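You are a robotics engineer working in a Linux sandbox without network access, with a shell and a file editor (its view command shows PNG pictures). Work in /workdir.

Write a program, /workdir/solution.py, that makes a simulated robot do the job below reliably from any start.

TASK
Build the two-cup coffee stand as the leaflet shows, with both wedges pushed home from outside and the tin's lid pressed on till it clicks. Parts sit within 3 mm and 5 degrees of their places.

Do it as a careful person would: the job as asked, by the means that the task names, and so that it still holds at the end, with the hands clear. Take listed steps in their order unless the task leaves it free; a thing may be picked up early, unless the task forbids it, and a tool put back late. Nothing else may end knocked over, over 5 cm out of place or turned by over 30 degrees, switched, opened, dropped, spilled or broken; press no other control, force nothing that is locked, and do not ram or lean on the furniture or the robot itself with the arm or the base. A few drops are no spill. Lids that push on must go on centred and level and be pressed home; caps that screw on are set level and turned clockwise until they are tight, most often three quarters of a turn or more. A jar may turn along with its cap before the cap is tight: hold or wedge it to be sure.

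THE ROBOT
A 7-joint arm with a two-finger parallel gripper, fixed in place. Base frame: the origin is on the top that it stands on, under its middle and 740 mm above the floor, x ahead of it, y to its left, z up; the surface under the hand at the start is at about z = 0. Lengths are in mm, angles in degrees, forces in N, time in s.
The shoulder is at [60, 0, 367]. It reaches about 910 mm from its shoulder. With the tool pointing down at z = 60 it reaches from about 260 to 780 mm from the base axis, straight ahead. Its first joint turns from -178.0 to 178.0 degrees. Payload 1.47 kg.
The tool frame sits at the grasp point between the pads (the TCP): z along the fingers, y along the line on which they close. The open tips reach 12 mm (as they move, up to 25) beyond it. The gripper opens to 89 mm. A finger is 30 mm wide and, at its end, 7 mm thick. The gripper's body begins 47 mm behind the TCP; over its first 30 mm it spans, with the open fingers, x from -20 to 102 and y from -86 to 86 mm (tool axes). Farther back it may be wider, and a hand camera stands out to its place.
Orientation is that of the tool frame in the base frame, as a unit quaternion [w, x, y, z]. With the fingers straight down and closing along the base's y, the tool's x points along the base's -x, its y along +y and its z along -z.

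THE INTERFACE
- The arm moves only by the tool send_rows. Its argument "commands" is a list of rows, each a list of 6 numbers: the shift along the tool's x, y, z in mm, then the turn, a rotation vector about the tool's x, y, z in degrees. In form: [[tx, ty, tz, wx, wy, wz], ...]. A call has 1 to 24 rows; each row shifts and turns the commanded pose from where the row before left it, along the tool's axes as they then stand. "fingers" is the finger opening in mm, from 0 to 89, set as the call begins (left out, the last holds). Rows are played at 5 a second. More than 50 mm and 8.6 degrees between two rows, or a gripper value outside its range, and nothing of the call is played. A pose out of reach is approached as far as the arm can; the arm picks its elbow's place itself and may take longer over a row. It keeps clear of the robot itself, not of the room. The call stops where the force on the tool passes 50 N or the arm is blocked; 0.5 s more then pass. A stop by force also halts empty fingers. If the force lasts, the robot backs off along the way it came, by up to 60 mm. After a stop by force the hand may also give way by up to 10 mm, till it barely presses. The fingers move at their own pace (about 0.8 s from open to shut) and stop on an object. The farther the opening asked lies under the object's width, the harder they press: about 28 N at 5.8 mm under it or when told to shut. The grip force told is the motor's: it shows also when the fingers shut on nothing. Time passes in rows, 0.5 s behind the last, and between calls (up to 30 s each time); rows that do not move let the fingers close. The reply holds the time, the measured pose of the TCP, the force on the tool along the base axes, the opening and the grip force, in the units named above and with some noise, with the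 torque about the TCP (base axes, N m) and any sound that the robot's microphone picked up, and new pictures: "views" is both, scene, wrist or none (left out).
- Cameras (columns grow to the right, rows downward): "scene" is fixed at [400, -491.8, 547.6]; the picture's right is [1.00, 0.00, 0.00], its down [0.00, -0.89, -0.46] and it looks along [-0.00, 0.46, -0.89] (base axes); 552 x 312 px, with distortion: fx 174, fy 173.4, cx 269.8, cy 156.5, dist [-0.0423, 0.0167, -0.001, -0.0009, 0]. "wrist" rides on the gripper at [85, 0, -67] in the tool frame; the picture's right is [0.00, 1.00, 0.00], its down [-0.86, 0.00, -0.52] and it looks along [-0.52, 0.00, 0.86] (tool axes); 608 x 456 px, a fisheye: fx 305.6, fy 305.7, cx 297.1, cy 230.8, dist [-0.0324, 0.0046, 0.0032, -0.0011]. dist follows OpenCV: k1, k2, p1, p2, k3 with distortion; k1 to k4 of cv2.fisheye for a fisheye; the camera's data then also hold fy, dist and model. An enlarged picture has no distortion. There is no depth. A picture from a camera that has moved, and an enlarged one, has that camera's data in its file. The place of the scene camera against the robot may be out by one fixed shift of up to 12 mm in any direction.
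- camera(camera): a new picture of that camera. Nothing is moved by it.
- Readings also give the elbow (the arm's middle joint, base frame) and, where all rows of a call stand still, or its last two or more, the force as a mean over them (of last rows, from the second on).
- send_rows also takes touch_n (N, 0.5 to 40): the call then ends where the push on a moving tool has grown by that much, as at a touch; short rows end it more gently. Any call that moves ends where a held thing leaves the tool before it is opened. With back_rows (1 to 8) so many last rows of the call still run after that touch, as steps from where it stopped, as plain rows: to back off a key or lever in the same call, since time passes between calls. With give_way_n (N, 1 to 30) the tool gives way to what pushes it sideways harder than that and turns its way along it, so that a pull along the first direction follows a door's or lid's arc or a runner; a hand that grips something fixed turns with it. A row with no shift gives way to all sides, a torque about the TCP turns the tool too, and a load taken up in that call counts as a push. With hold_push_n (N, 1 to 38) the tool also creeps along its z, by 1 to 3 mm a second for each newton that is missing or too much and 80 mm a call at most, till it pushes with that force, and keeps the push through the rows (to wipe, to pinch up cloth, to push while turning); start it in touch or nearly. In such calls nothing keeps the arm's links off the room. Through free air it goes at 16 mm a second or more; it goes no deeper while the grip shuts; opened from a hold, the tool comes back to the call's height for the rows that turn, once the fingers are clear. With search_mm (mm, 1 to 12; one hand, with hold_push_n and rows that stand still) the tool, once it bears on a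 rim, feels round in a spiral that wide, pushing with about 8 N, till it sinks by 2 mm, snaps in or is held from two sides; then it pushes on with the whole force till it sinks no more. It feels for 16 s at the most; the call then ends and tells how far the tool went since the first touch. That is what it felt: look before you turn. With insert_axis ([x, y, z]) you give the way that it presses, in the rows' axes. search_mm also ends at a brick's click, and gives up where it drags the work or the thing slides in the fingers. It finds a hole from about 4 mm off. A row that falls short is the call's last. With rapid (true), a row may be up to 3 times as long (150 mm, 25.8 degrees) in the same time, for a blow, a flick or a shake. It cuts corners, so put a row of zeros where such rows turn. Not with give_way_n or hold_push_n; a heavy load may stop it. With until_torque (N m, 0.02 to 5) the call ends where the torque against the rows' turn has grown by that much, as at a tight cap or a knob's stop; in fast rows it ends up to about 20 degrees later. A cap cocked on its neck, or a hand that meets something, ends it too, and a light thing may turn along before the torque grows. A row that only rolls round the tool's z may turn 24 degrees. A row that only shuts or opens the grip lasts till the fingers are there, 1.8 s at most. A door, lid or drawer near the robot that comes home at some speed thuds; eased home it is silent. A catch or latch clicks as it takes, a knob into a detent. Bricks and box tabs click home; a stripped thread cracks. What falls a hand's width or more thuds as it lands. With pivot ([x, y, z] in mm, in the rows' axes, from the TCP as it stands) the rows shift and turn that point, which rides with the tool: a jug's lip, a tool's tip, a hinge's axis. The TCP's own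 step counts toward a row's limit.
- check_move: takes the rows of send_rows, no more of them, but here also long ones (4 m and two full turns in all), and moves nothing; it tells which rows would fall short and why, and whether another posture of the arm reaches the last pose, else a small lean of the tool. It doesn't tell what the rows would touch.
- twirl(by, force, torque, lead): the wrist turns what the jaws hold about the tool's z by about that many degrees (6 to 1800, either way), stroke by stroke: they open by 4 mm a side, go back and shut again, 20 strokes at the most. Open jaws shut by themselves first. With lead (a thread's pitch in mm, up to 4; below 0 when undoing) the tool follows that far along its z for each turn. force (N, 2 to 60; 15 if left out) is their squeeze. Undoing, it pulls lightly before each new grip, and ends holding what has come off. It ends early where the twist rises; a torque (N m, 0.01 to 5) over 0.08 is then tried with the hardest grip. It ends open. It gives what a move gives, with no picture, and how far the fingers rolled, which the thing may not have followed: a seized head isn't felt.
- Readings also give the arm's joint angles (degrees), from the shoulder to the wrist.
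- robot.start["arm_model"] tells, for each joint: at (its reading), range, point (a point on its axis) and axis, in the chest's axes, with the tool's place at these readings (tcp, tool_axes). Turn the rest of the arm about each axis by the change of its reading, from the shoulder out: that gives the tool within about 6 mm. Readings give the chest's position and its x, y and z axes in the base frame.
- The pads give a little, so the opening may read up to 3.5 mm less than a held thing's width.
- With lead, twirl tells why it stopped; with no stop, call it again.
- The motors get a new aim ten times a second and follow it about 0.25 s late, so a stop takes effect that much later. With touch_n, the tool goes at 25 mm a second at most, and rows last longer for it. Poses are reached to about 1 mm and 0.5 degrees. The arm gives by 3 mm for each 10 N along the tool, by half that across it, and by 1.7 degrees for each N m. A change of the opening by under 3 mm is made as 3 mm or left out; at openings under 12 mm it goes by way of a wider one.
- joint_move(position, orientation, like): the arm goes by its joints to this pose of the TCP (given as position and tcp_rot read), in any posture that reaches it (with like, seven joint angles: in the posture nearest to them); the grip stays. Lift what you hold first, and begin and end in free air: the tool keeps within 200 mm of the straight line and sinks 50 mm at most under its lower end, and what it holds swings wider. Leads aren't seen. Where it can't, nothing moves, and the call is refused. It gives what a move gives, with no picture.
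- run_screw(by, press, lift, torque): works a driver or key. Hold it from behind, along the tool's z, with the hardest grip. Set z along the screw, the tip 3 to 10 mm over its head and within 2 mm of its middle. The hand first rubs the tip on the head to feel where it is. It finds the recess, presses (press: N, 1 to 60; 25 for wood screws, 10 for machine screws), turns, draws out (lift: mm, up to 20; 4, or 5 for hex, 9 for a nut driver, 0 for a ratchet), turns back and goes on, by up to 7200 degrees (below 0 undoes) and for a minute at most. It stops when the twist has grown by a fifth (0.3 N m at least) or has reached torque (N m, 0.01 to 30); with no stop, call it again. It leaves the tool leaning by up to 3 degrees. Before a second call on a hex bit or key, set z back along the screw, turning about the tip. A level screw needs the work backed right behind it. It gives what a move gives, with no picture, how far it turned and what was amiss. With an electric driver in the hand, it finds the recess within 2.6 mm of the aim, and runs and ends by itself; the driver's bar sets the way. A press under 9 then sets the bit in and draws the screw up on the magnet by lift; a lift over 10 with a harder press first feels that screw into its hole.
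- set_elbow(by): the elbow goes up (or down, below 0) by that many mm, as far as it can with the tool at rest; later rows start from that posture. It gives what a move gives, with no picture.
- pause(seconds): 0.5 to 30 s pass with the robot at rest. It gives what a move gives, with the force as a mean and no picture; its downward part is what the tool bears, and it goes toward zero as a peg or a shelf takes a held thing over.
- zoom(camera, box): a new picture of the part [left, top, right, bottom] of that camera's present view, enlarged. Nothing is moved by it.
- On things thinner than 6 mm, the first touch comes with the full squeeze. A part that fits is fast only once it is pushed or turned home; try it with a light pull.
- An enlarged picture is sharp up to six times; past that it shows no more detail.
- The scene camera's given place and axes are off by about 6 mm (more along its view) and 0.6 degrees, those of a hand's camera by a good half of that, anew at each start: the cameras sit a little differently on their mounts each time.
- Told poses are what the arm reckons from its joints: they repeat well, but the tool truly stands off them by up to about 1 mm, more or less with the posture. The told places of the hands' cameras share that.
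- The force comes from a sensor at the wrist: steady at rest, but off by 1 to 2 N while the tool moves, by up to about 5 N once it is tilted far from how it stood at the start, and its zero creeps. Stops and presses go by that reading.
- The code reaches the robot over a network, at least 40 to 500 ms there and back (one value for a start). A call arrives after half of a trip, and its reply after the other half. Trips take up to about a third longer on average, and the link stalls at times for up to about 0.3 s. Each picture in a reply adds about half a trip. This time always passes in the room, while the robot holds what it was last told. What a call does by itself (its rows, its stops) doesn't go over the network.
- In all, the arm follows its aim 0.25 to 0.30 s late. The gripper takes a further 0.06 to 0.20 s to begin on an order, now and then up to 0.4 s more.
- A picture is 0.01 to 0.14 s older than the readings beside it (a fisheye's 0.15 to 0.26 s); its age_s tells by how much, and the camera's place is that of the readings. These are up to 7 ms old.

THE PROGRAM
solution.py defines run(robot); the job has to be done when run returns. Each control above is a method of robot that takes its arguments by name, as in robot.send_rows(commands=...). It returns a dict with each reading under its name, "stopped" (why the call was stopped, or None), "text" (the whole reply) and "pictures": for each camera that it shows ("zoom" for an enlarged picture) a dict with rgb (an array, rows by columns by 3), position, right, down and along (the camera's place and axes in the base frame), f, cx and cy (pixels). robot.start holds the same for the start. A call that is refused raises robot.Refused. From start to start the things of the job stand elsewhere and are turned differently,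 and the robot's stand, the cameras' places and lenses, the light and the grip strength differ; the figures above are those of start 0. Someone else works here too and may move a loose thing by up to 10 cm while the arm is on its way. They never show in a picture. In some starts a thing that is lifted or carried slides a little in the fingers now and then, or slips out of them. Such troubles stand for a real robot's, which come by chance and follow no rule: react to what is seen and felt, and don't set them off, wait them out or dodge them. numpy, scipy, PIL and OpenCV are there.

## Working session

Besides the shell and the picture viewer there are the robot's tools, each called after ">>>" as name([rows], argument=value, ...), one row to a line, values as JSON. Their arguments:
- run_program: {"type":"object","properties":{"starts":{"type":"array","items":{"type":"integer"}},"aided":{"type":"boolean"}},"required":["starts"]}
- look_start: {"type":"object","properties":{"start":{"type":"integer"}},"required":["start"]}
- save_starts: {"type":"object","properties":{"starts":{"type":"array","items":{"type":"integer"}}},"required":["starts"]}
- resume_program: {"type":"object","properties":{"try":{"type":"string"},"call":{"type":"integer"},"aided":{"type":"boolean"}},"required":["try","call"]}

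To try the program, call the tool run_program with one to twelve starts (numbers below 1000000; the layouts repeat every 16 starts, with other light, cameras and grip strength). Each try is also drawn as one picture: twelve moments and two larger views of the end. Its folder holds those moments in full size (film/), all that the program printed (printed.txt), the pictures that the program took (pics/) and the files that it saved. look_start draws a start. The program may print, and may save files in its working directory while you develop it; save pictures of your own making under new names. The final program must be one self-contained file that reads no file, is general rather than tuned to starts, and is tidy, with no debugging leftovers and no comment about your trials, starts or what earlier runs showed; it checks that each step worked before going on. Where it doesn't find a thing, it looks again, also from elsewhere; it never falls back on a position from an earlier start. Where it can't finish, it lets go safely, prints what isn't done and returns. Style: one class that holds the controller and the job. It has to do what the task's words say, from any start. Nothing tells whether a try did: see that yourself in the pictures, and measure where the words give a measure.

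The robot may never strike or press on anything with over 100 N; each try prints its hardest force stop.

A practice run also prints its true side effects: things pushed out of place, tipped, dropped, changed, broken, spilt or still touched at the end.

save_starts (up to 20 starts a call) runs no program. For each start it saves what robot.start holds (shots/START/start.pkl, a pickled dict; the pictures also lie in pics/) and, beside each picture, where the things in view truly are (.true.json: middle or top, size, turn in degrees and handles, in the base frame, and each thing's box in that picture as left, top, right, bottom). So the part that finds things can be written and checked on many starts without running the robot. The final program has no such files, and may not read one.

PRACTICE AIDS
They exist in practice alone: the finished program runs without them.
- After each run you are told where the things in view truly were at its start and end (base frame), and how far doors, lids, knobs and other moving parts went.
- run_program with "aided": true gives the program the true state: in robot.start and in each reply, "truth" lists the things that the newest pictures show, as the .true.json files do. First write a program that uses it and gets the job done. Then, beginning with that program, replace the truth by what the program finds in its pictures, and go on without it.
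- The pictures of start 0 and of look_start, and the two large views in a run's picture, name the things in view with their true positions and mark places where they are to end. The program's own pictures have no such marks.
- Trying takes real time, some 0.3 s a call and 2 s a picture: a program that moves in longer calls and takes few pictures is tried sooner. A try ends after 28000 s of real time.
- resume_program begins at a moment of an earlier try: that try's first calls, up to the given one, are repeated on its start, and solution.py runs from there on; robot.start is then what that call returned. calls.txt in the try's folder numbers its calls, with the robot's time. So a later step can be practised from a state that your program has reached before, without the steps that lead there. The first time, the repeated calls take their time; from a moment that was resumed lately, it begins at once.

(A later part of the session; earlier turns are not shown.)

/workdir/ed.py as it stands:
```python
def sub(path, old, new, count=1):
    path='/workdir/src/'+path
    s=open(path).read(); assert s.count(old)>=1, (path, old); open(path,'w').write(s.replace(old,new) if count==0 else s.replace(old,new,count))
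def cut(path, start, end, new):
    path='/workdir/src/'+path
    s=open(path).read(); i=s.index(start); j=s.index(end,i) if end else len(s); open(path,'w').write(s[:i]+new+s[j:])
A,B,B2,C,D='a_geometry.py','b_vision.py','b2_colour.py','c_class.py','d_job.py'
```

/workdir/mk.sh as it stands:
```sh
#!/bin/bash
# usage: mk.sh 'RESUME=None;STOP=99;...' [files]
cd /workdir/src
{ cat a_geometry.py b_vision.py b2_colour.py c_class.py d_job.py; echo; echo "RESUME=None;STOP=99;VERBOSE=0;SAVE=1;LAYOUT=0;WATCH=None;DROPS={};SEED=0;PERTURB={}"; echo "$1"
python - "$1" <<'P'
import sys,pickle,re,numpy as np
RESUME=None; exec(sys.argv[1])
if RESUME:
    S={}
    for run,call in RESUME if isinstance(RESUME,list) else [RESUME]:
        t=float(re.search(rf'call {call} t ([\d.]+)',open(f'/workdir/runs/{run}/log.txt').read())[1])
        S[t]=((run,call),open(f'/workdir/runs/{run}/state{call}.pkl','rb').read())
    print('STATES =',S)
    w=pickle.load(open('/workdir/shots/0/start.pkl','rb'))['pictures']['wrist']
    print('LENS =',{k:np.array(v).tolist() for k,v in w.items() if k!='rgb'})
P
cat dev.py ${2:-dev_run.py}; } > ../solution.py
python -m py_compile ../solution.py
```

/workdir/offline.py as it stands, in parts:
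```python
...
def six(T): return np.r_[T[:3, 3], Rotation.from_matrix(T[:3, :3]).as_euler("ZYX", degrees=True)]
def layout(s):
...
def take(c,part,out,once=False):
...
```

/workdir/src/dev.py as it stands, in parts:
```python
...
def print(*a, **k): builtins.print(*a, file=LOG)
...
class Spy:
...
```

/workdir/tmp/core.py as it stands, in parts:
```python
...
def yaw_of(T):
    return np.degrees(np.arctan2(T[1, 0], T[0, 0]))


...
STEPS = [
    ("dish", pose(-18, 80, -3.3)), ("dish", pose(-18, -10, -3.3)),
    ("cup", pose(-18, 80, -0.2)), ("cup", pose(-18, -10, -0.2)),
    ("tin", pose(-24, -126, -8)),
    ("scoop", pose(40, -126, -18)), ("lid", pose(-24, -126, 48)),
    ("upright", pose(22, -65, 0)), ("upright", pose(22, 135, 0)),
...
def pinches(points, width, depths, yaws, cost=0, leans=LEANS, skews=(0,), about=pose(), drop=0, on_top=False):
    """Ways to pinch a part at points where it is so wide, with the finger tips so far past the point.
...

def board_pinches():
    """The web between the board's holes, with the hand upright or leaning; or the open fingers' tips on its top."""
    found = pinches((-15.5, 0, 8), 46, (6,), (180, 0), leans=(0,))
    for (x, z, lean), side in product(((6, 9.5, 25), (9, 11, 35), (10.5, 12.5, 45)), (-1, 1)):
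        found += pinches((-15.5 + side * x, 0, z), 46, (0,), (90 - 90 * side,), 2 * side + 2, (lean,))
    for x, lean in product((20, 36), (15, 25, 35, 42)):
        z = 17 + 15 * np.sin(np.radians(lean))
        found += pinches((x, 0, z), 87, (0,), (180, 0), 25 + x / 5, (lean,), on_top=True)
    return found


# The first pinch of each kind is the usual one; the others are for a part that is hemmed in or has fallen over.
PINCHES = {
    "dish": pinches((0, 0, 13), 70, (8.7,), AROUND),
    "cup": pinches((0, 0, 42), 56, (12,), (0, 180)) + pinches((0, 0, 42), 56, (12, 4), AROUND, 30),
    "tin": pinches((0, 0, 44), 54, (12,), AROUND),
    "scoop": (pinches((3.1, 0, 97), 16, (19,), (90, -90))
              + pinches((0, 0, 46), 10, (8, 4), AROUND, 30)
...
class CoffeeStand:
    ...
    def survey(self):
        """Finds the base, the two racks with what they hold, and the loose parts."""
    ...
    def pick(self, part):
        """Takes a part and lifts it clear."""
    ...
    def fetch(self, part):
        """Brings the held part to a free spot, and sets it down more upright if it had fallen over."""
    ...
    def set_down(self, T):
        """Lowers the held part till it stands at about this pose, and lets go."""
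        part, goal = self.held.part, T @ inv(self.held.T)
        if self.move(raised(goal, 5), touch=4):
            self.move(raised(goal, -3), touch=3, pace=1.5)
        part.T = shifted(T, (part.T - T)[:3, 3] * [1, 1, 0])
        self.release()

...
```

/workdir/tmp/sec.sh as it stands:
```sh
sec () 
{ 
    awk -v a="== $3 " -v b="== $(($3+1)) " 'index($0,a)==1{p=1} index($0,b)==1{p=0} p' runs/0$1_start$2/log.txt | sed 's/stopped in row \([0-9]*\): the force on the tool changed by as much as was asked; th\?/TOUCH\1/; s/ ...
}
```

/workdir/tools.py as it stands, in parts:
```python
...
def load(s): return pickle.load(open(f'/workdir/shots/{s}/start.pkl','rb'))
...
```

```bash
cd /workdir && source tmp/sec.sh; grep "^==" runs/054_start54/log.txt; grep -o "F\[[^]]*\]" runs/054_start54/log.txt | tr -d 'F[],' | awk '{n=sqrt($1*$1+$2*$2+$3*$3); if(n>9) print NR,n}' | head -20; python - <<'E'
import json,glob
for f in sorted(glob.glob('runs/053_start54/pics/*_*.json'))[:400]:
    d=json.load(open(f)); 
    if 'true' in f: continue
    print(f[22:-5].replace('_zoom','z').replace('_wrist','w'),[round(x) for x in d['position']],end='; ')
E
```

```text
== 0 dish: call 76 t 159.7 cpu 69
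== 1 dish: call 106 t 207.8 cpu 74
== 2 clear: call 137 t 255.7 cpu 77
== 3 cup: call 162 t 299.5 cpu 81
== 4 cup: call 196 t 352.6 cpu 85
== 5 tin: call 230 t 406.7 cpu 88
== 6 scoop: call 261 t 454.0 cpu 89
== 7 lid: call 320 t 545.8 cpu 92
== 8 upright: call 352 t 592.6 cpu 94
== 9 upright: call 409 t 688.6 cpu 99
== 10 rail: call 444 t 747.2 cpu 101
== 11 board: call 473 t 794.4 cpu 102
== 12 wedge: call 526 t 889.0 cpu 113
== 13 wedge: call 576 t 973.0 cpu 115
== 14 crest: call 624 t 1056.9 cpu 118
== 15 collar: call 654 t 1104.2 cpu 119
== 16 collar: call 708 t 1197.4 cpu 126
== 17 sock: call 762 t 1285.2 cpu 130
== 18 sock: call 801 t 1349.1 cpu 133
== 19 review: call 836 t 1409.5 cpu 137
== end: call 850 t 1430.0 cpu 139
000_scene [220, -495, 706]; 000w [375, -12, 351]; 006w [373, 222, 353]; 011w [393, -159, 351]; 016w [300, -398, 374]; 021w [257, -563, 392]; 028z [309, -256, 357]; 029z [309, -257, 357]; 030w [309, -256, 357]; 036z [305, -382, 354]; 037z [305, -382, 354]; 038w [305, -382, 354]; 044z [534, -381, 313]; 045z [534, -381, 313]; 046w [534, -381, 313]; 053z [329, -220, 365]; 054z [329, -220, 365]; 055w [329, -220, 365]; 059z [490, 107, 434]; 063z [403, -533, 395]; 067z [369, 130, 344]; 071z [243, -372, 361]; 073z [126, -418, 364]; 076z [185, -494, 381]; 078z [158, -574, 392]; 081z [293, -480, 385]; 083z [255, -568, 392]; 085z [283, -630, 397]; 088z [206, -639, 397]; 090z [174, -367, 355]; 093z [336, -212, 346]; 098z [335, -550, 179]; 102z [334, -550, 93]; 110z [341, -246, 167]; 113z [341, -246, 135]; 126z [342, -246, 197]; 132z [320, -677, 178]; 142z [324, -643, 371]; 144z [242, -672, 371]; 147w [253, -568, 392]; 150z [393, -584, 367]; 152z [299, -628, 367]; 154z [158, -573, 392]; 157z [281, -631, 398]; 159z [204, -640, 397]; 163z [254, -617, 179]; 168z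 [252, -616, 94]; 175z [359, -322, 166]; 178z [359, -322, 136]; 191z [359, -323, 199]; 196z [222, -226, 163]; 201z [210, -200, 80]; 208z [277, -599, 163]; 220z [386, -236, 358]; 225z [110, -437, 207]; 229z [109, -436, 122]; 237z [208, -170, 207]; 239z [209, -170, 178]; 253z [211, -171, 232]; 256z [352, -322, 366]; 260z [89, -626, 207]; 265z [88, -626, 122]; 272z [209, -262, 207]; 274z [210, -262, 177]; 288z [211, -262, 232]; 293z [110, -414, 209]; 298z [110, -414, 125]; 305z [291, -465, 198]; 307z [291, -464, 166]; 320z [291, -463, 225]; 325z [448, -104, 263]; 329z [448, -106, 179]; 337z [358, -464, 247]; 339z [359, -465, 216]; 352z [358, -464, 262]; 354z [312, -412, 380]; 358z [275, -322, 192]; 362z [276, -322, 108]; 370z [291, -465, 234]; 372z [291, -465, 203]; 384z [292, -465, 261]; 388z [518, 130, 373]; 393z [518, 130, 288]; 403z [282, -379, 354]; 408z [415, -316, 323]; 421z [416, -317, 371]; 424z [519, 194, 373]; 428z [520, 194, 288]; 439z [284, -379, 354]; 444z [417, -116, 324]; 457z [417, -114, 371]; 461z [374, 212, 214]; 465z [375, 213, 129]; 472z [354, -98, 351]; 486z [353, -99, 337]; 489z [378, -240, 368]; 491z [341, -327, 376]; 495z [350, 81, 134]; 499z [315, 78, 57]; 516z [343, 155, 180]; 520z [332, 146, 95]; 527z [384, -216, 371]; 540z [385, -215, 363]; 546z [146, -180, 184]; 550z [124, -180, 98]; 558z [328, -141, 351]; 560z [328, -141, 314]; 568z [329, -166, 382]; 591z [416, -108, 376]; 595z [278, -570, 182]; 599z [278, -569, 98]; 606z [328, -291, 351]; 608z [328, -291, 313]; 617z [330, -265, 382]; 641z [417, -321, 375]; 646z [445, -33, 218]; 650z [445, -34, 134]; 657z [352, -304, 369]; 659z [352, -304, 338]; 671z [351, -303, 391]; 676z [326, -725, 204]; 680z [349, -748, 126]; 687z [274, -593, 205]; 700z [220, -658, 183]; 704z [219, -660, 99]; 712z [385, -171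, 347]; 714z [385, -170, 315]; 726z [386, -170, 373]; 731z [237, -766, 198]; 735z [241, -785, 115]; 742z [215, -648, 198]; 756z [140, -665, 183]; 760z [140, -664, 98]; 767z [360, -322, 347]; 769z [359, -322, 317]; 781z [359, -322, 373]; 784z [388, -233, 513]; 789z [487, -543, 280]; 793z [488, -543, 195]; 804z [324, -171, 435]; 806z [324, -170, 402]; 820z [324, -170, 376]; 825z [352, -322, 521]; 830z [452, -628, 294]; 834z [470, -629, 211]; 841z [307, -260, 451]; 843z [307, -261, 420]; 857z [289, -261, 390]; 861z [373, -397, 397]; 864z [413, -262, 541]; 866z [328, -332, 490]; 868z [364, -246, 481]; 871z [313, -411, 418]; 
```

```bash
cd /workdir && python - <<'E'
import glob,re
pics=sorted(int(f.split('/')[-1][:3]) for f in glob.glob('runs/053_start54/pics/*.png'))[2:]
L=[l.split() for l in open('runs/053_start54/calls.txt')]
calls=[int(l[0]) for l in L if l[3] in('zoom','camera')]
print(len(pics),len(calls)); M=dict(zip(pics,calls))
for a,b in ((495,527),(372,388)):
    print(a,b,[(l[0],round(float(l[1])-float(L[int(l[0])-2][1]),1),l[3][:4]) for l in L[M[a]-1:M[b]]])
E
source tmp/sec.sh; sec 54 54 11 40 200; cat > solution.py <<'E'
def run(robot):
    print(robot.start["text"][:900])
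E
```

```text
151 151
495 527 [('449', 0.3, 'zoom'), ('450', 3.7, 'chec'), ('451', 3.4, 'send'), ('452', 1.9, 'send'), ('453', 0.3, 'zoom'), ('454', 1.9, 'send'), ('455', 1.5, 'send'), ('456', 2.6, 'send'), ('457', 1.9, 'send'), ('458', 1.8, 'send'), ('459', 2.1, 'send'), ('460', 2.0, 'send'), ('461', 1.2, 'send'), ('462', 1.6, 'send'), ('463', 1.4, 'send'), ('464', 1.4, 'send'), ('465', 1.2, 'send'), ('466', 2.0, 'send'), ('467', 1.6, 'join'), ('468', 2.0, 'send'), ('469', 0.2, 'zoom'), ('470', 3.8, 'chec'), ('471', 3.4, 'send'), ('472', 2.0, 'send'), ('473', 0.3, 'zoom'), ('474', 2.4, 'send'), ('475', 2.0, 'send'), ('476', 1.7, 'send'), ('477', 2.2, 'send'), ('478', 2.6, 'join'), ('479', 0.3, 'zoom')]
372 388 [('331', 0.2, 'zoom'), ('332', 1.4, 'send'), ('333', 1.2, 'send'), ('334', 1.1, 'send'), ('335', 1.2, 'send'), ('336', 2.0, 'send'), ('337', 2.9, 'send'), ('338', 2.2, 'send'), ('339', 1.1, 'send'), ('340', 1.6, 'send'), ('341', 1.4, 'send'), ('342', 1.4, 'send'), ('343', 0.3, 'zoom'), ('344', 1.6, 'send'), ('345', 1.6, 'send'), ('346', 2.5, 'join'), ('347', 0.3, 'zoom')]
== 11 board: call 473 t 794.4 cpu 102
 #474 t795.6 {} p[352.6, -186.2, 291.9] F[0.1, -0.4, -0.4] w24.1/0.1 
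 #475 t799.0 joint {} p[307.7, -188.1, 294.9] F[0.3, -0.3, -0.1] w24.1/0.1 
 v93 cup ok 0.88 at [ 295.6 -171.7 28. 0.4 -0.3 -0.7] d [-0.5 -0.7 -0. 0. -0. 0.1]
 #477 t801.1 joint {} p[288.4, -266.4, 297.6] F[-0.2, -0.2, -0.1] w24.1/0.0 
 v94 cup ok 0.89 at [ 295.5 -261.8 28.9 -0.6 0.3 -0.4] d [ 0.1 -1. -0. 0. 0. -0.5]
 grip board #2 lean 25 yaw -174 spin None room 25.0
 #479 t804.1 {'fingers': 62.0} p[288.8, -266.1, 297.7] F[0.1, -0.1, 0.1] w62.0/0.2 
 #480 t806.4 joint {} p[241.7, 68.7, 294.8] F[0.5, -0.1, -0.6] w62.0/0.1 
 #481 t808.4 {} p[241.8, 68.9, 108.1] F[0.5, -0.4, 0.0] w62.0/0.0 
 v95 board ok 0.92 at [218. 66.6 0. 6.2 -0. -0. ] d [ 0.6 0.5 0. 0. -0. -0. ]
 #484 t816.0 {'touch_n': 4} p[216.8, 66.2, 53.9] F[0.0, -0.1, -0.2] w62.0/0.0 
 #485 t818.0 {'touch_n': 4} p[206.5, 65.0, 31.1] F[0.5, 0.1, 0.0] w62.0/0.1 
 v96 board ok 0.84 at [218.5 66.4 -0. 6.2 -0. -0. ] d [ 0.4 -0.2 -0. -0. -0. 0. ]
 #487 t820.1 {'fingers': 47.5} p[206.8, 65.0, 31.0] F[0.4, -0.1, -0.2] w46.8/0.0 
 drag spot [260. 140. -0. 6.18 -0. -0. ] 0.4
 #488 t821.6 {} p[206.5, 64.9, 34.6] F[0.0, -0.1, -0.4] w46.8/0.0 
 #489 t823.5 {'touch_n': 12} p[216.7, 83.5, 34.9] F[0.4, -1.6, 0.3] w47.2/0.5 
 #490 t825.3 {'touch_n': 12} p[227.3, 101.4, 34.4] F[-0.2, -1.2, 0.2] w47.2/0.7 
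 #491 t827.1 {'touch_n': 12} p[237.7, 120.3, 34.6] F[-0.4, 0.8, 0.3] w47.2/0.4 
 #492 t828.9 {'touch_n': 12} p[247.8, 138.6, 34.7] F[-0.8, -0.9, 1.2] w47.2/0.8 
 #493 t830.9 {'fingers': 50.300000000000004} p[247.8, 138.6, 34.5] F[0.2, -0.2, -0.4] w50.4/0.1 
 #494 t832.1 {'fingers': 53.0} p[247.8, 138.6, 34.5] F[0.4, 0.2, -0.2] w53.2/0.1 
 #495 t833.7 {} p[258.4, 139.4, 57.2] F[0.6, 0.1, -0.4] w53.2/0.0 
 #496 t835.4 {'fingers': 62.0} p[258.4, 139.5, 57.1] F[0.6, 0.0, -0.4] w62.4/0.0 
 #497 t836.8 {} p[281.6, 141.7, 106.8] F[0.3, -0.2, -0.1] w62.4/0.0 
 grip board #0 lean 0 yaw -174 spin 0 room 25.0
 #498 t838.0 {'fingers': 62.0} p[281.6, 141.8, 106.6] F[0.2, -0.3, -0.1] w62.4/0.1 
 #499 t840.0 {} p[281.5, 142.2, 294.6] F[0.5, 0.0, -0.2] w62.4/0.1 
 #500 t841.6 joint {} p[256.5, 147.0, 294.8] F[0.4, -0.5, -0.1] w62.4/0.0 
 #501 t843.5 {} p[256.6, 146.5, 111.2] F[0.3, 0.1, -0.1] w62.4/0.0 
 v97 board ok 0.81 at [254.3 138.8 0. 8.2 -0. -0. ] d [-5.3 -0.3 0. 0. 0. 2.1]
 #504 t851.8 {'touch_n': 4} p[239.2, 136.2, 51.5] F[0.1, 0.1, 0.0] w62.4/0.0 
 #505 t853.8 {'touch_n': 4} p[239.5, 136.3, 26.0] F[0.3, -0.6, -0.3] w62.4/0.0 
 v98 board ok 0.69 at [254.5 138.6 0. 8.4 -0. 0. ] d [ 0.2 -0.3 0. 0. 0. 0.1]
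 #507 t856.5 {'fingers': 0.0} p[238.9, 136.5, 26.0] F[-0.4, 0.4, 0.0] w45.6/27.7 
 #508 t858.4 {'touch_n': 20} p[239.1, 135.6, 50.9] F[0.0, -0.5, -3.3] w45.6/27.1 
 #509 t860.8 {} p[263.7, 155.5, 110.8] F[0.5, -0.1, -3.3] w45.6/27.7 
 #510 t862.8 {} p[262.5, 154.5, 291.8] F[0.3, -0.3, -2.9] w45.6/27.3 
 #511 t865.2 joint {} p[296.4, -215.9, 301.9] F[0.3, -0.2, -3.6] w45.6/27.3 
```

>>> resume_program(try="053_start54", call=453)

```text
start 54: the program ran to its end; ended at 765 s after 0 calls; force stops 0; side effects: none; picture: runs/055_start54/film.png
truly, at the start (base frame, mm): drip dish middle [288.0, -476.0, 8.0], turned -95.0 degrees; enamel cup middle [179.0, -472.0, 29.0], turned -117.0 degrees; stand upright middle [440.0, 195.0, 116.0], turned -90.0 degrees; locking wedge middle [212.0, -118.0, 12.0], turned -92.0 degrees; brass collar middle [221.0, -719.0, 11.0], turned -117.0 degrees; flannel coffee sock middle [433.0, -542.0, 72.0], turned -90.0 degrees; drip dish middle [266.0, -607.0, 8.0], turned -76.0 degrees; enamel cup middle [163.0, -602.0, 29.0], turned -73.0 degrees; stand upright middle [440.0, 130.0, 116.0], turned -90.0 degrees; locking wedge middle [136.0, -248.0, 12.0], turned 98.0 degrees; brass collar middle [311.0, -712.0, 11.0], turned -81.0 degrees; flannel coffee sock middle [433.0, -628.0, 72.0], turned -90.0 degrees; name rail middle [375.0, 95.0, 36.0], turned -90.0 degrees; stand top board middle [217.0, 67.0, 7.0], turned -84.0 degrees; painted crest middle [445.0, 55.0, 42.0], turned -90.0 degrees; wooden coffee scoop middle [448.0, -17.0, 62.0], turned -90.0 degrees
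truly, at the end (base frame, mm): drip dish middle [297.0, -171.0, 32.0], turned -97.0 degrees; enamel cup middle [286.0, -171.0, 57.0], turned -90.0 degrees; stand upright middle [337.0, -115.0, 120.0], turned -90.0 degrees; locking wedge middle [281.0, -499.0, 12.0], turned -92.0 degrees; brass collar middle [221.0, -719.0, 11.0], turned -117.0 degrees; flannel coffee sock middle [433.0, -542.0, 72.0], turned -90.0 degrees; drip dish middle [296.0, -261.0, 32.0], turned 15.0 degrees; enamel cup middle [285.0, -261.0, 57.0], turned -90.0 degrees; stand upright middle [337.0, -315.0, 120.0], turned -90.0 degrees; locking wedge middle [136.0, -248.0, 12.0], turned 98.0 degrees; brass collar middle [311.0, -712.0, 11.0], turned -81.0 degrees; flannel coffee sock middle [433.0, -628.0, 72.0], turned -90.0 degrees; name rail middle [353.0, -216.0, 164.0], turned -90.0 degrees; stand top board middle [217.0, 67.0, 7.0], turned -84.0 degrees; painted crest middle [445.0, 55.0, 42.0], turned -90.0 degrees; wooden coffee scoop middle [357.0, -377.0, 66.0], turned -90.0 degrees
0.94 times; it has an f, cx and cy of its own
```

>>> resume_program(try="053_start54", call=477)

```text
start 54: the program ran to its end; ended at 809 s after 0 calls; force stops 1, the hardest at 96 N; side effects: cf top is still touched; picture: runs/056_start54/film.png
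truly, at the start (base frame, mm): drip dish middle [288.0, -476.0, 8.0], turned -95.0 degrees; enamel cup middle [179.0, -472.0, 29.0], turned -117.0 degrees; stand upright middle [440.0, 195.0, 116.0], turned -90.0 degrees; locking wedge middle [212.0, -118.0, 12.0], turned -92.0 degrees; brass collar middle [221.0, -719.0, 11.0], turned -117.0 degrees; flannel coffee sock middle [433.0, -542.0, 72.0], turned -90.0 degrees; drip dish middle [266.0, -607.0, 8.0], turned -76.0 degrees; enamel cup middle [163.0, -602.0, 29.0], turned -73.0 degrees; stand upright middle [440.0, 130.0, 116.0], turned -90.0 degrees; locking wedge middle [136.0, -248.0, 12.0], turned 98.0 degrees; brass collar middle [311.0, -712.0, 11.0], turned -81.0 degrees; flannel coffee sock middle [433.0, -628.0, 72.0], turned -90.0 degrees; name rail middle [375.0, 95.0, 36.0], turned -90.0 degrees; stand top board middle [217.0, 67.0, 7.0], turned -84.0 degrees; painted crest middle [445.0, 55.0, 42.0], turned -90.0 degrees; wooden coffee scoop middle [448.0, -17.0, 62.0], turned -90.0 degrees
truly, at the end (base frame, mm): drip dish middle [297.0, -171.0, 32.0], turned -97.0 degrees; enamel cup middle [286.0, -171.0, 57.0], turned -90.0 degrees; stand upright middle [337.0, -115.0, 120.0], turned -90.0 degrees; locking wedge middle [281.0, -499.0, 12.0], turned -92.0 degrees; brass collar middle [221.0, -719.0, 11.0], turned -117.0 degrees; flannel coffee sock middle [433.0, -542.0, 72.0], turned -90.0 degrees; drip dish middle [296.0, -261.0, 32.0], turned 15.0 degrees; enamel cup middle [285.0, -261.0, 57.0], turned -90.0 degrees; stand upright middle [337.0, -315.0, 120.0], turned -90.0 degrees; locking wedge middle [136.0, -248.0, 12.0], turned 98.0 degrees; brass collar middle [311.0, -712.0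, 11.0], turned -81.0 degrees; flannel coffee sock middle [433.0, -628.0, 72.0], turned -90.0 degrees; name rail middle [353.0, -216.0, 164.0], turned -90.0 degrees; stand top board middle [272.0, 151.0, 272.0], turned -86.0 degrees; painted crest middle [445.0, 55.0, 42.0], turned -90.0 degrees; wooden coffee scoop middle [357.0, -377.0, 66.0], turned -90.0 degrees
t: 809.2
position: [256.7, 149.5, 291.1]
tcp_rot: [0.0, 1.0, 0.031, 0.0]
force: [0.5, -0.2, -3.6]
moment: [0.06, 0.12, 0.01]
gripper_width: 45.6
finger_force: 27.7
joint angles: [33.5, -45.7, 3.4, 160.1, 2.7, 65.5, 31.2]
elbow: [-86.0, -93.0, 609.1]
joints allow a turn about the tool's z of: [150.0, -280.0]
chest position: [-0.0, 0.1, 367.1]
chest axes: [[1.0, 0.0, 0.0], [0.0, 1.0, 0.0], [0.0, 0.0, 1.0]]
stops so far: 1, the hardest at 96 N
```

>>> resume_program(try="053_start54", call=456)

```text
start 54: the program ran to its end; ended at 771 s after 0 calls; force stops 0; side effects: none; picture: runs/057_start54/film.png
truly, at the start (base frame, mm): drip dish middle [288.0, -476.0, 8.0], turned -95.0 degrees; enamel cup middle [179.0, -472.0, 29.0], turned -117.0 degrees; stand upright middle [440.0, 195.0, 116.0], turned -90.0 degrees; locking wedge middle [212.0, -118.0, 12.0], turned -92.0 degrees; brass collar middle [221.0, -719.0, 11.0], turned -117.0 degrees; flannel coffee sock middle [433.0, -542.0, 72.0], turned -90.0 degrees; drip dish middle [266.0, -607.0, 8.0], turned -76.0 degrees; enamel cup middle [163.0, -602.0, 29.0], turned -73.0 degrees; stand upright middle [440.0, 130.0, 116.0], turned -90.0 degrees; locking wedge middle [136.0, -248.0, 12.0], turned 98.0 degrees; brass collar middle [311.0, -712.0, 11.0], turned -81.0 degrees; flannel coffee sock middle [433.0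, -628.0, 72.0], turned -90.0 degrees; name rail middle [375.0, 95.0, 36.0], turned -90.0 degrees; stand top board middle [217.0, 67.0, 7.0], turned -84.0 degrees; painted crest middle [445.0, 55.0, 42.0], turned -90.0 degrees; wooden coffee scoop middle [448.0, -17.0, 62.0], turned -90.0 degrees
truly, at the end (base frame, mm): drip dish middle [297.0, -171.0, 32.0], turned -97.0 degrees; enamel cup middle [286.0, -171.0, 57.0], turned -90.0 degrees; stand upright middle [337.0, -115.0, 120.0], turned -90.0 degrees; locking wedge middle [281.0, -499.0, 12.0], turned -92.0 degrees; brass collar middle [221.0, -719.0, 11.0], turned -117.0 degrees; flannel coffee sock middle [433.0, -542.0, 72.0], turned -90.0 degrees; drip dish middle [296.0, -261.0, 32.0], turned 15.0 degrees; enamel cup middle [285.0, -261.0, 57.0], turned -90.0 degrees; stand upright middle [337.0, -315.0, 120.0], turned -90.0 degrees; locking wedge middle [136.0, -248.0, 12.0], turned 98.0 degrees; brass collar middle [311.0, -712.0, 11.0], turned -81.0 degrees; flannel coffee sock middle [433.0, -628.0, 72.0], turned -90.0 degrees; name rail middle [353.0, -216.0, 164.0], turned -90.0 degrees; stand top board middle [226.0, 84.0, 7.0], turned -83.0 degrees; painted crest middle [445.0, 55.0, 42.0], turned -90.0 degrees; wooden coffee scoop middle [357.0, -377.0, 66.0], turned -90.0 degrees
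t: 771.0
position: [217.7, 83.3, 34.7]
tcp_rot: [0.012, 0.975, 0.053, -0.217]
force: [0.1, -0.4, -0.3]
moment: [0.08, 0.01, -0.02]
gripper_width: 46.8
finger_force: 0.0
joint angles: [16.9, 16.6, 5.7, 163.5, 12.9, 24.6, 3.6]
elbow: [187.0, 44.0, 633.1]
joints allow a turn about the tool's z of: [210.0, -230.0]
chest position: [-0.0, 0.1, 367.1]
chest axes: [[1.0, 0.0, 0.0], [0.0, 1.0, 0.0], [0.0, 0.0, 1.0]]
```

View /workdir/runs/053_start54/pics/499_zoom.png

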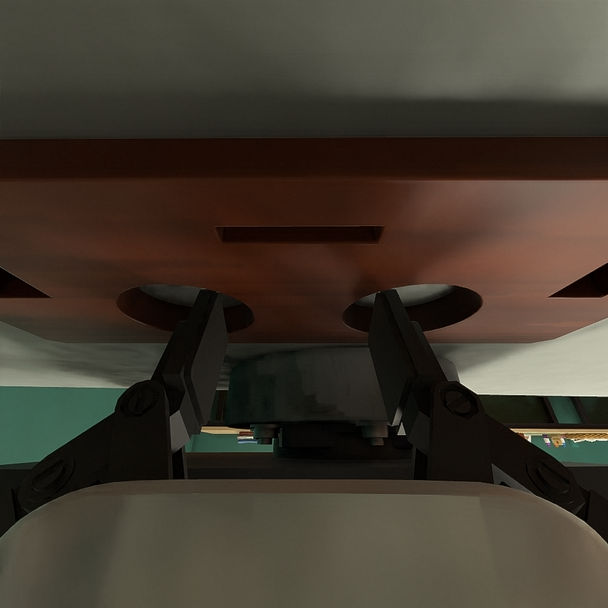

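>>> resume_program(try="053_start54", call=459)

```text
start 54: the program ran to its end; ended at 777 s after 0 calls; force stops 1, the hardest at 96 N; side effects: none; picture: runs/058_start54/film.png
truly, at the start (base frame, mm): drip dish middle [288.0, -476.0, 8.0], turned -95.0 degrees; enamel cup middle [179.0, -472.0, 29.0], turned -117.0 degrees; stand upright middle [440.0, 195.0, 116.0], turned -90.0 degrees; locking wedge middle [212.0, -118.0, 12.0], turned -92.0 degrees; brass collar middle [221.0, -719.0, 11.0], turned -117.0 degrees; flannel coffee sock middle [433.0, -542.0, 72.0], turned -90.0 degrees; drip dish middle [266.0, -607.0, 8.0], turned -76.0 degrees; enamel cup middle [163.0, -602.0, 29.0], turned -73.0 degrees; stand upright middle [440.0, 130.0, 116.0], turned -90.0 degrees; locking wedge middle [136.0, -248.0, 12.0], turned 98.0 degrees; brass collar middle [311.0, -712.0, 11.0], turned -81.0 degrees; flannel coffee sock middle [433.0, -628.0, 72.0], turned -90.0 degrees; name rail middle [375.0, 95.0, 36.0], turned -90.0 degrees; stand top board middle [217.0, 67.0, 7.0], turned -84.0 degrees; painted crest middle [445.0, 55.0, 42.0], turned -90.0 degrees; wooden coffee scoop middle [448.0, -17.0, 62.0], turned -90.0 degrees
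truly, at the end (base frame, mm): drip dish middle [297.0, -171.0, 32.0], turned -97.0 degrees; enamel cup middle [286.0, -171.0, 57.0], turned -90.0 degrees; stand upright middle [337.0, -115.0, 120.0], turned -90.0 degrees; locking wedge middle [281.0, -499.0, 12.0], turned -92.0 degrees; brass collar middle [221.0, -719.0, 11.0], turned -117.0 degrees; flannel coffee sock middle [433.0, -542.0, 72.0], turned -90.0 degrees; drip dish middle [296.0, -261.0, 32.0], turned 15.0 degrees; enamel cup middle [285.0, -261.0, 57.0], turned -90.0 degrees; stand upright middle [337.0, -315.0, 120.0], turned -90.0 degrees; locking wedge middle [136.0, -248.0, 12.0], turned 98.0 degrees; brass collar middle [311.0, -712.0, 11.0], turned -81.0 degrees; flannel coffee sock middle [433.0, -628.0, 72.0], turned -90.0 degrees; name rail middle [353.0, -216.0, 164.0], turned -90.0 degrees; stand top board middle [260.0, 142.0, 7.0], turned -86.0 degrees; painted crest middle [445.0, 55.0, 42.0], turned -90.0 degrees; wooden coffee scoop middle [357.0, -377.0, 66.0], turned -90.0 degrees
t: 776.8
position: [247.7, 137.6, 34.4]
tcp_rot: [0.012, 0.974, 0.053, -0.219]
force: [-0.3, 0.0, -0.6]
moment: [0.03, 0.0, 0.01]
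gripper_width: 46.8
finger_force: 0.0
joint angles: [20.8, 20.7, 8.4, 154.1, 13.7, 29.6, 9.7]
elbow: [200.0, 61.0, 623.1]
joints allow a turn about the tool's z of: [200.0, -240.0]
chest position: [-0.0, 0.1, 367.1]
chest axes: [[1.0, 0.0, 0.0], [0.0, 1.0, 0.0], [0.0, 0.0, 1.0]]
stops so far: 1, the hardest at 96 N
stopped in row 4: the force on the tool passed its limit at 96 N (the readings are from after the stop); the commanded pose is now the measured one
```

```bash
cd /workdir && grep -H "grip board" runs/0[3-5]*/log.txt | grep "spin None" | sed 's/runs.//; s/.log.txt://' | awk '{print $1,$4,$6,$8}' | tr '\n' ';'; echo; for f in $(grep -lE "grip board #([89]|[1-9][0-9])" runs/0[3-5]*/log.txt | tail -3); do echo $f; grep -A14 -E "grip board #([89]|[1-9][0-9])" $f | cut -c1-190 | head -18; done
```

```text
032_start16 #2 25 167;032_start17 #2 25 -171;032_start18 #2 25 179;032_start19 #2 25 165;032_start20 #2 25 -176;032_start21 #2 25 154;032_start22 #2 25 -174;032_start25 #2 25 -163;035_start16 #2 25 167;035_start20 #2 25 -176;035_start28 #2 25 162;036_start28 #2 25 162;039_start32 #2 25 167;039_start32 #2 25 171;039_start32 #2 25 177;039_start32 #0 0 173;039_start32 #1 0 -7;039_start32 #2 25 173;039_start32 #0 0 173;039_start32 #1 0 -7;039_start32 #2 25 173;039_start32 #0 0 173;039_start32 #1 0 -7;039_start32 #2 25 173;039_start32 #0 0 173;039_start32 #1 0 -7;039_start32 #2 25 173;039_start32 #0 0 173;039_start32 #1 0 -7;039_start32 #2 25 173;039_start32 #0 0 173;039_start32 #1 0 -7;039_start32 #2 25 173;039_start33 #2 25 -171;039_start34 #2 25 178;039_start34 #2 25 178;039_start34 #2 25 179;039_start35 #2 25 165;039_start36 #2 25 -176;039_start38 #2 25 -173;039_start38 #2 25 177;039_start38 #0 0 -176;039_start38 #1 0 4;039_start38 #2 25 -176;039_start38 #0 0 -176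;039_start38 #1 0 4;039_start38 #2 25 -176;039_start38 #0 0 -176;039_start38 #1 0 4;039_start38 #2 25 -176;039_start38 #0 0 -176;039_start38 #1 0 4;039_start38 #2 25 -176;039_start38 #0 0 -176;039_start38 #1 0 4;039_start38 #2 25 -176;039_start38 #0 0 -176;039_start38 #1 0 4;039_start38 #2 25 -176;040_start32 #2 25 167;040_start34 #2 25 178;040_start37 #2 25 154;040_start38 #2 25 -174;040_start39 #2 25 163;040_start41 #2 25 -163;041_start34 #2 15 178;041_start39 #2 15 163;041_start39 #2 15 160;041_start41 #2 15 -163;042_start0 #2 15 167;042_start0 #2 15 168;042_start0 #2 15 168;042_start1 #2 15 -171;042_start12 #2 15 162;042_start12 #2 15 163;042_start12 #2 15 163;042_start12 #2 15 163;042_start12 #2 15 163;042_start12 #2 15 163;042_start39 #2 15 163;042_start39 #2 15 163;042_start39 #2 15 164;042_start39 #2 15 164;042_start39 #2 15 164;043_start12 #2 25 162;043_start12 #2 25 162;043_start39 #2 25 163;050_start27 #2 25 -173;050_start29 #2 25 172;050_start29 #2 25 178;050_start30 #2 25 -169;050_start30 #4 35 -170;050_start31 #2 25 -179;051_start48 #2 25 167;051_start49 #2 25 -171;051_start50 #2 25 178;051_start51 #2 25 165;051_start53 #2 25 155;051_start53 #2 25 156;051_start53 #2 25 156;051_start53 #2 25 160;054_start54 #2 25 -174;
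```

```bash
cd /workdir && grep -H "'touch_n': 12" runs/0[3-5]*/log.txt | grep stopped | sed 's/ q\[[^]]*\]//; s/runs.//' | cut -c1-170 | head -20; source tmp/sec.sh; sec 51 53 11 30 170 | grep -v REFUSED; sec 43 12 11 30 170| grep -v REFUSED | head -20
```

```text
039_start32/log.txt:   #657 t1046.7 send_ {'touch_n': 12} p[239.7, 87.6, 31.8] F[0.3, 0.9, 1.1] w47.3/0.5 stopped in row 2: the force on the tool changed by as much as wa
039_start32/log.txt:   #673 t1069.3 send_ {'touch_n': 12} p[264.0, 98.1, 32.3] F[1.6, 0.4, 2.4] w47.6/1.0 stopped in row 3: the force on the tool changed by as much as wa
039_start34/log.txt:   #669 t1002.3 send_ {'touch_n': 12} p[206.9, 75.7, 31.4] F[0.6, 0.2, -0.1] w46.7/0.1 stopped in row 1: the force on the tool changed by as much as w
039_start34/log.txt:   #685 t1025.1 send_ {'touch_n': 12} p[244.0, 90.5, 31.2] F[0.4, 0.3, 0.0] w47.1/0.1 stopped in row 2: the force on the tool changed by as much as wa
039_start38/log.txt:   #625 t921.8 send_ {'touch_n': 12} p[262.5, 97.3, 32.3] F[0.8, 0.0, 0.3] w47.2/0.4 stopped in row 3: the force on the tool changed by as much as was
040_start37/log.txt:   #74 t112.4 send_ {'touch_n': 12} p[226.6, 187.3, 36.2] F[-0.3, 0.2, -0.3] w49.2/0.1 stopped in row 4: the force on the tool changed by as much as w
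043_start12/log.txt:   #76 t131.3 send_ {'touch_n': 12} p[209.3, 160.9, 35.4] F[-0.2, -0.1, -0.1] w48.0/0.1 stopped in row 2: the force on the tool changed by as much as 
043_start12/log.txt:   #77 t133.2 send_ {'touch_n': 12} p[209.4, 176.8, 35.6] F[0.1, 0.2, -0.4] w48.0/0.1 stopped in row 3: the force on the tool changed by as much as wa
043_start12/log.txt:   #78 t136.3 send_ {'touch_n': 12} p[210.3, 224.4, 35.6] F[1.0, 2.2, 3.2] w47.2/2.6 stopped in row 6: the force on the tool changed by as much as was
050_start30/log.txt:   #628 t1089.3 send_ {'touch_n': 12} p[209.1, 128.8, 35.0] F[-0.3, -0.2, -0.3] w47.2/0.1 stopped in row 5: the force on the tool changed by as much a
051_start53/log.txt:   #948 t1542.8 send_ {'touch_n': 12} p[209.5, 172.2, 35.2] F[-0.7, -0.3, -0.6] w47.6/0.2 stopped in row 3: the force on the tool changed by as much a
051_start53/log.txt:   #949 t1544.2 send_ {'touch_n': 12} p[208.9, 181.1, 35.4] F[-0.7, -0.3, -0.3] w47.6/0.1 stopped in row 2: the force on the tool changed by as much a
051_start53/log.txt:   #950 t1545.8 send_ {'touch_n': 12} p[206.7, 197.7, 34.5] F[-1.0, -0.6, -0.3] w47.6/0.1 stopped in row 3: the force on the tool changed by as much a
051_start53/log.txt:   #951 t1547.7 send_ {'touch_n': 12} p[206.3, 217.9, 35.5] F[-0.8, -0.2, 1.1] w47.6/0.0 stopped in row 4: the force on the tool changed by as much as
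051_start53/log.txt:   #1013 t1645.5 send_ {'touch_n': 12} p[215.6, 239.8, 34.8] F[-0.4, -0.3, -0.6] w48.0/0.0 stopped in row 3: the force on the tool changed by as much 
051_start53/log.txt:   #1014 t1647.0 send_ {'touch_n': 12} p[214.1, 250.5, 34.7] F[-0.3, -0.6, -0.7] w48.0/0.0 stopped in row 3: the force on the tool changed by as much 
051_start53/log.txt:   #1015 t1649.0 send_ {'touch_n': 12} p[211.0, 274.3, 35.0] F[-0.2, -0.6, -0.6] w48.0/0.0 stopped in row 4: the force on the tool changed by as much 
== 11 board: call 906 t 1476.0 cpu 403
 v158 cup ok 0.87 at [ 295.9 -159.2 28.8 -1.5 0.2 -0.5] d [ 0. -2.4 -0. 0. 0. -1.5] TRUE[ 0.5 -1.3 -0.8] y2 t0/1
 v159 cup ok 0.82 at [295.2 -68. 27.8 -0.7 -0.5 -0.5] d [-2.5 -1.5 0. -0. 0. -0.3] TRUE[ 0.4 -2.4 0.3] y1 t0/1
 grip board #2 lean 25 yaw 155 spin None room 22.4
 v160 board MISS 0.20 at [239. 178.6 0. -26.1 -0. -0. ] d [31.6 -8.6 -0. 0. -0. -0.7] TRUE[-18. -32.6 -0. ] y2 t0/0
FIND AGAIN board [214.12 199.93 0. -25.44 -0. -0. ] near [214.12 199.93 7. ]
 make_out v[161, 162] board at [214. 200. 7.] 1 -> 0.08 [218. 198.2 0.1 -25.3 -0. -0.4] TRUE[ 3. -52.2 -0.1] y1 t0/0 cpu 1
 make_out v[164, 165] board at [215. 150. 7.] 209 -> 0.97 [218.1 147.4 -0.5 -24.1 0.8 -0.3] TRUE[ 2.8 -1.4 0.5] y0 t0/1 cpu 11
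FOUND [218.09 147.4 -0.54 -24.06 0.81 -0.25]
 grip board #2 lean 25 yaw 156 spin None room 25.0
 v166 board ok 0.71 at [220.6 147.2 -0.5 -23.9 0.8 -0.3] d [ 2.4 0.8 0. -0. -0. 0.1] TRUE[ 0.3 -1.1 0.5] y0 t0/1
 v167 board ok 0.66 at [220.6 146.8 -0.5 -23.6 0.8 -0.3] d [ 0.1 -0.3 0. -0. -0. 0.3] TRUE[ 0.3 -0.8 0.5] y0 t0/1
 drag spot [209.9 300.01 -0.54 -23.65 0.81 -0.25] 2.5
 #948 t1542.8 {'touch_n': 12} p[209.5, 172.2, 35.2] F[-0.7, -0.3, -0.6] w47.6/0.2 TOUCH3 
 #949 t1544.2 {'touch_n': 12} p[208.9, 181.1, 35.4] F[-0.7, -0.3, -0.3] w47.6/0.1 TOUCH2 
 #950 t1545.8 {'touch_n': 12} p[206.7, 197.7, 34.5] F[-1.0, -0.6, -0.3] w47.6/0.1 TOUCH3 
 #951 t1547.7 {'touch_n': 12} p[206.3, 217.9, 35.5] F[-0.8, -0.2, 1.1] w47.6/0.0 TOUCH4 
 grip board #2 lean 25 yaw 156 spin None room 25.0
 v168 board ok 0.76 at [224.3 205.9 -0.5 -31.8 0.8 -0.3] d [ 9.9 -3.3 0.1 0.1 0. -8.1] TRUE[-0.3 -1.8 0.5] y0 t0/1
 grip board #1 lean 0 yaw -32 spin 0 room 1.9
 v169 board ok 0.62 at [223. 204.9 -0.5 -32.4 0.8 -0.3] d [-0.5 -1.5 -0. 0. 0. -0.7] TRUE[ 0.9 -0.8 0.5] y0 t0/1
 v170 board ok 0.56 at [223.3 204. -0.5 -32.5 0.8 -0.3] d [ 0.7 -0.6 0. 0. 0. -0. ] TRUE[0.6 0. 0.5] y0 t0/1
 #974 t1584.0 {} p[210.7, 213.6, 192.4] F[0.2, -0.6, 0.1] w2.9/1.9 stopped in row 3: the held thing left the tool; the commanded pose is now t 
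TROUBLE 974 1584.0 the board slipped out of the fingers
 v171 base ok 0.90 at [ 315. -147.1 27.8 0. -0. 0. ] d [-0.2 -0. 0. 0. 0. 0. ]
FIND AGAIN board [223.31 204. -0.54 -32.46 0.81 -0.25] near [210.64 213.62 162.4 ]
 make_out v[172, 173] board at [223. 204. 6.] 1 -> 0.15 [218.5 212.4 -0.4 -31.6 1. -0.1] TRUE[12.4 -2.4 0.4] y12 t0/1 cpu 1
 make_out v[175, 176] board at [228. 213. 7.] 209 -> 0.98 [228.5 210.8 -0.5 -19.6 0.7 -0.1] TRUE[ 2.4 -0.8 0.5] y0 t0/1 cpu 10
FOUND [228.52 210.78 -0.47 -19.57 0.71 -0.05]
 grip board #2 lean 25 yaw 160 spin None room 23.2
```

```bash
cd /workdir && cat src/dev_x5.py; ls -la src/dev_x*; python - <<'E'
from offline import *
for i,p in enumerate(PINCHES['board']): print(i,p.frame[:3,3],round(yaw_of(p.frame)),p.lean,p.cost,p.on_top)
E
```

```text
class Board(Dev):
    def drag(self, part):
        global VERBOSE
        VERBOSE = 1; super().drag(part); VERBOSE = 0

    def build(self):
        views = self.scan(SCAN)
        self.things.append(self.discover("base", views))
        for name, held in RACKS.items():
            rack = self.discover(name, views)
            self.things += [self.thing(kind, rack.T @ place) for kind, place in held]
        self.surroundings.append(self.thing("leaflet and wall", self.things[1].T))
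        self.clutter = 120
        for kind in ("board", "wedge", "wedge", "lid"):
            self.things.append(self.discover(kind, views))
        self.map_table()
        part = [t for t in self.things if t.kind == "board"][0]; part.place = STEPS[10][1]
        every = PINCHES["board"]
        for i in range(5):
            PINCHES["board"] = every if i or part.T[0, 3] > 210 else every[:2] + [p for p in every if p.width > 80 and p.lean == (35 if part.T[0, 3] > 203 else 42)]
            self.pick(part)
            if self.held.grip.spin is not None: break
            self.drag(part)
        self.set_down(self.held.origin)


def run(robot):
    d = Board(Spy(robot))
    try: d.build()
    except Exception as e:
        print(traceback.format_exc()); builtins.print("FAILED", repr(e)[:150])
-rw-r--r-- 1 agent agent 1227 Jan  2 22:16 src/dev_x1.py
-rw-r--r-- 1 agent agent 1408 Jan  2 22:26 src/dev_x2.py
-rw-r--r-- 1 agent agent  824 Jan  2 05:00 src/dev_x3.py
-rw-r--r-- 1 agent agent  890 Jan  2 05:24 src/dev_x4.py
-rw-r--r-- 1 agent agent 1291 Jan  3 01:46 src/dev_x5.py
0 [-15.5   0.    8. ] 180 0 0.0 False
1 [-15.5   0.    8. ] 0 0 4.0 False
2 [-21.5   0.    9.5] 180 25 8.333333333333334 False
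3 [-9.5  0.   9.5] 0 25 12.333333333333334 False
4 [-24.5   0.   11. ] 180 35 11.666666666666666 False
5 [-6.5  0.  11. ] 0 35 15.666666666666666 False
6 [-26.    0.   12.5] 180 45 15.0 False
7 [-5.   0.  12.5] 0 45 19.0 False
8 [20.    0.   20.88] 180 15 34.0 True
9 [20.    0.   20.88] 0 15 38.0 True
10 [20.    0.   23.34] 180 25 37.333333333333336 True
11 [20.    0.   23.34] 0 25 41.333333333333336 True
12 [20.   0.  25.6] 180 35 40.666666666666664 True
13 [20.   0.  25.6] 0 35 44.666666666666664 True
14 [20.    0.   27.04] 180 42 43.0 True
15 [20.    0.   27.04] 0 42 47.0 True
16 [36.    0.   20.88] 180 15 37.2 True
17 [36.    0.   20.88] 0 15 41.2 True
18 [36.    0.   23.34] 180 25 40.53333333333334 True
19 [36.    0.   23.34] 0 25 44.53333333333334 True
20 [36.   0.  25.6] 180 35 43.86666666666667 True
21 [36.   0.  25.6] 0 35 47.86666666666667 True
22 [36.    0.   27.04] 180 42 46.2 True
23 [36.    0.   27.04] 0 42 50.2 True
```

```bash
cd /workdir && python - <<'E'
import sys; sys.path.insert(0,'/workdir')
from ed import *
cut(A,'def board_pinches():','# The first pinch','''def board_pinches():
    """The web between the board's holes; or, to drag it, the tips of the open and leaning fingers on its top."""
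    found = pinches((-15.5, 0, 8), 46, (6,), (180, 0), leans=(0,))
    for x, lean in product((20, 36), (15, 25, 35, 42)):
        z = 17 + 15 * np.sin(np.radians(lean))
        found += pinches((x, 0, z), 87, (0,), (180, 0), 5 + x / 5, (lean,), on_top=True)
    return found


''')
open('src/dev_x5.py','w').write('''

class Board(Dev):
    def drag(self, *a):
        global VERBOSE
        VERBOSE = 1; super().drag(*a); VERBOSE = 0

    def build(self):
        self.survey()
        part = [t for t in self.things if t.kind == "board"][0]; part.place = STEPS[10][1]
        for i in range(5):
            self.pick(part)
            if self.held.grip.spin is not None: break
            self.fetch(part)
        self.set_down(self.held.origin)


def run(robot):
    d = Board(Spy(robot))
    try: d.build()
    except Exception as e:
        print(traceback.format_exc()); builtins.print("FAILED", repr(e)[:150])
''')
E
cat > tmp/b1.py <<'E'
import sys; sys.path.insert(0,'/workdir')
from offline import *
for s in range(16):
    for full in (0,1):
        c=layout(s)
        if not full: c.things=[t for t in c.things if t.kind not in('rail','upright','scoop','wedge')]
        part=[t for t in c.things if t.kind=='board'][0]; part.place=STEPS[10][1]; out=[str(six(part.T)[[0,1,3]].round())]
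        take(c,part,out); print(s,full,' '.join(out))
E
python tmp/b1.py
```

```text
0 0 [226.  75. -13.] board[#2 l15 r25->250,140 0s]
0 1 [226.  75. -13.] board[#2 l15 r14->250,200 1s]
1 0 [200.  83.   9.] board[#2 l15 r25->260,140 0s]
1 1 [200.  83.   9.] board[#2 l15 r23->260,140 0s]
2 0 [206.  70.  -2.] board[#2 l15 r25->260,130 0s]
2 1 [206.  70.  -2.] board[#2 l15 r20->240,170 1s]
3 0 [234. 112. -15.] board[#2 l15 r25->250,150 0s]
3 1 [234. 112. -15.] board[#2 l15 r11->250,210 1s]
4 0 [241.  97.   4.] board[#2 l15 r25->270,120 0s]
4 1 [241.  97.   4.] !!no room [241.  97.]
5 0 [217. 198. -25.] board[#2 l15 r25->230,230 1s]
5 1 [217. 198. -25.] board[#2 l15 r19->230,230 2s]
6 0 [217.  67.   6.] board[#2 l15 r25->260,140 0s]
6 1 [217.  67.   6.] board[#2 l15 r16->250,210 2s]
7 0 [220.  80. -17.] board[#2 l15 r25->250,170 0s]
7 1 [220.  80. -17.] board[#2 l15 r16->250,210 1s]
8 0 [255. 139. -10.]
8 1 [255. 139. -10.]
9 0 [220. 111.  18.] board[#2 l15 r25->250,150 1s]
9 1 [220. 111.  18.] board[#2 l15 r16->250,180 4s]
10 0 [250. 107.  11.] board[#2 l15 r25->250,150 0s]
10 1 [250. 107.  11.] !!no room [250. 107.]
11 0 [247. 101.   7.] board[#2 l15 r25->260,140 0s]
11 1 [247. 101.   7.] !!no room [247. 101.]
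12 0 [219. 123. -18.] board[#2 l15 r25->250,170 0s]
12 1 [219. 123. -18.] board[#2 l15 r16->220,240 2s] board(#1 l0 r11)
13 0 [216. 112.  -8.] board[#2 l15 r25->260,130 0s]
13 1 [216. 112.  -8.] board[#2 l15 r16->250,190 1s]
14 0 [221. 117.  11.] board[#2 l15 r25->250,150 0s]
14 1 [221. 117.  11.] board[#2 l15 r10->250,200 1s]
15 0 [207. 125.   2.] board[#2 l15 r25->240,160 0s]
15 1 [207. 125.   2.] board[#2 l15 r21->240,160 0s]
```

```bash
cd /workdir && ./mk.sh 'SAVE=0' dev_x5.py
```

```text
(no output)
```

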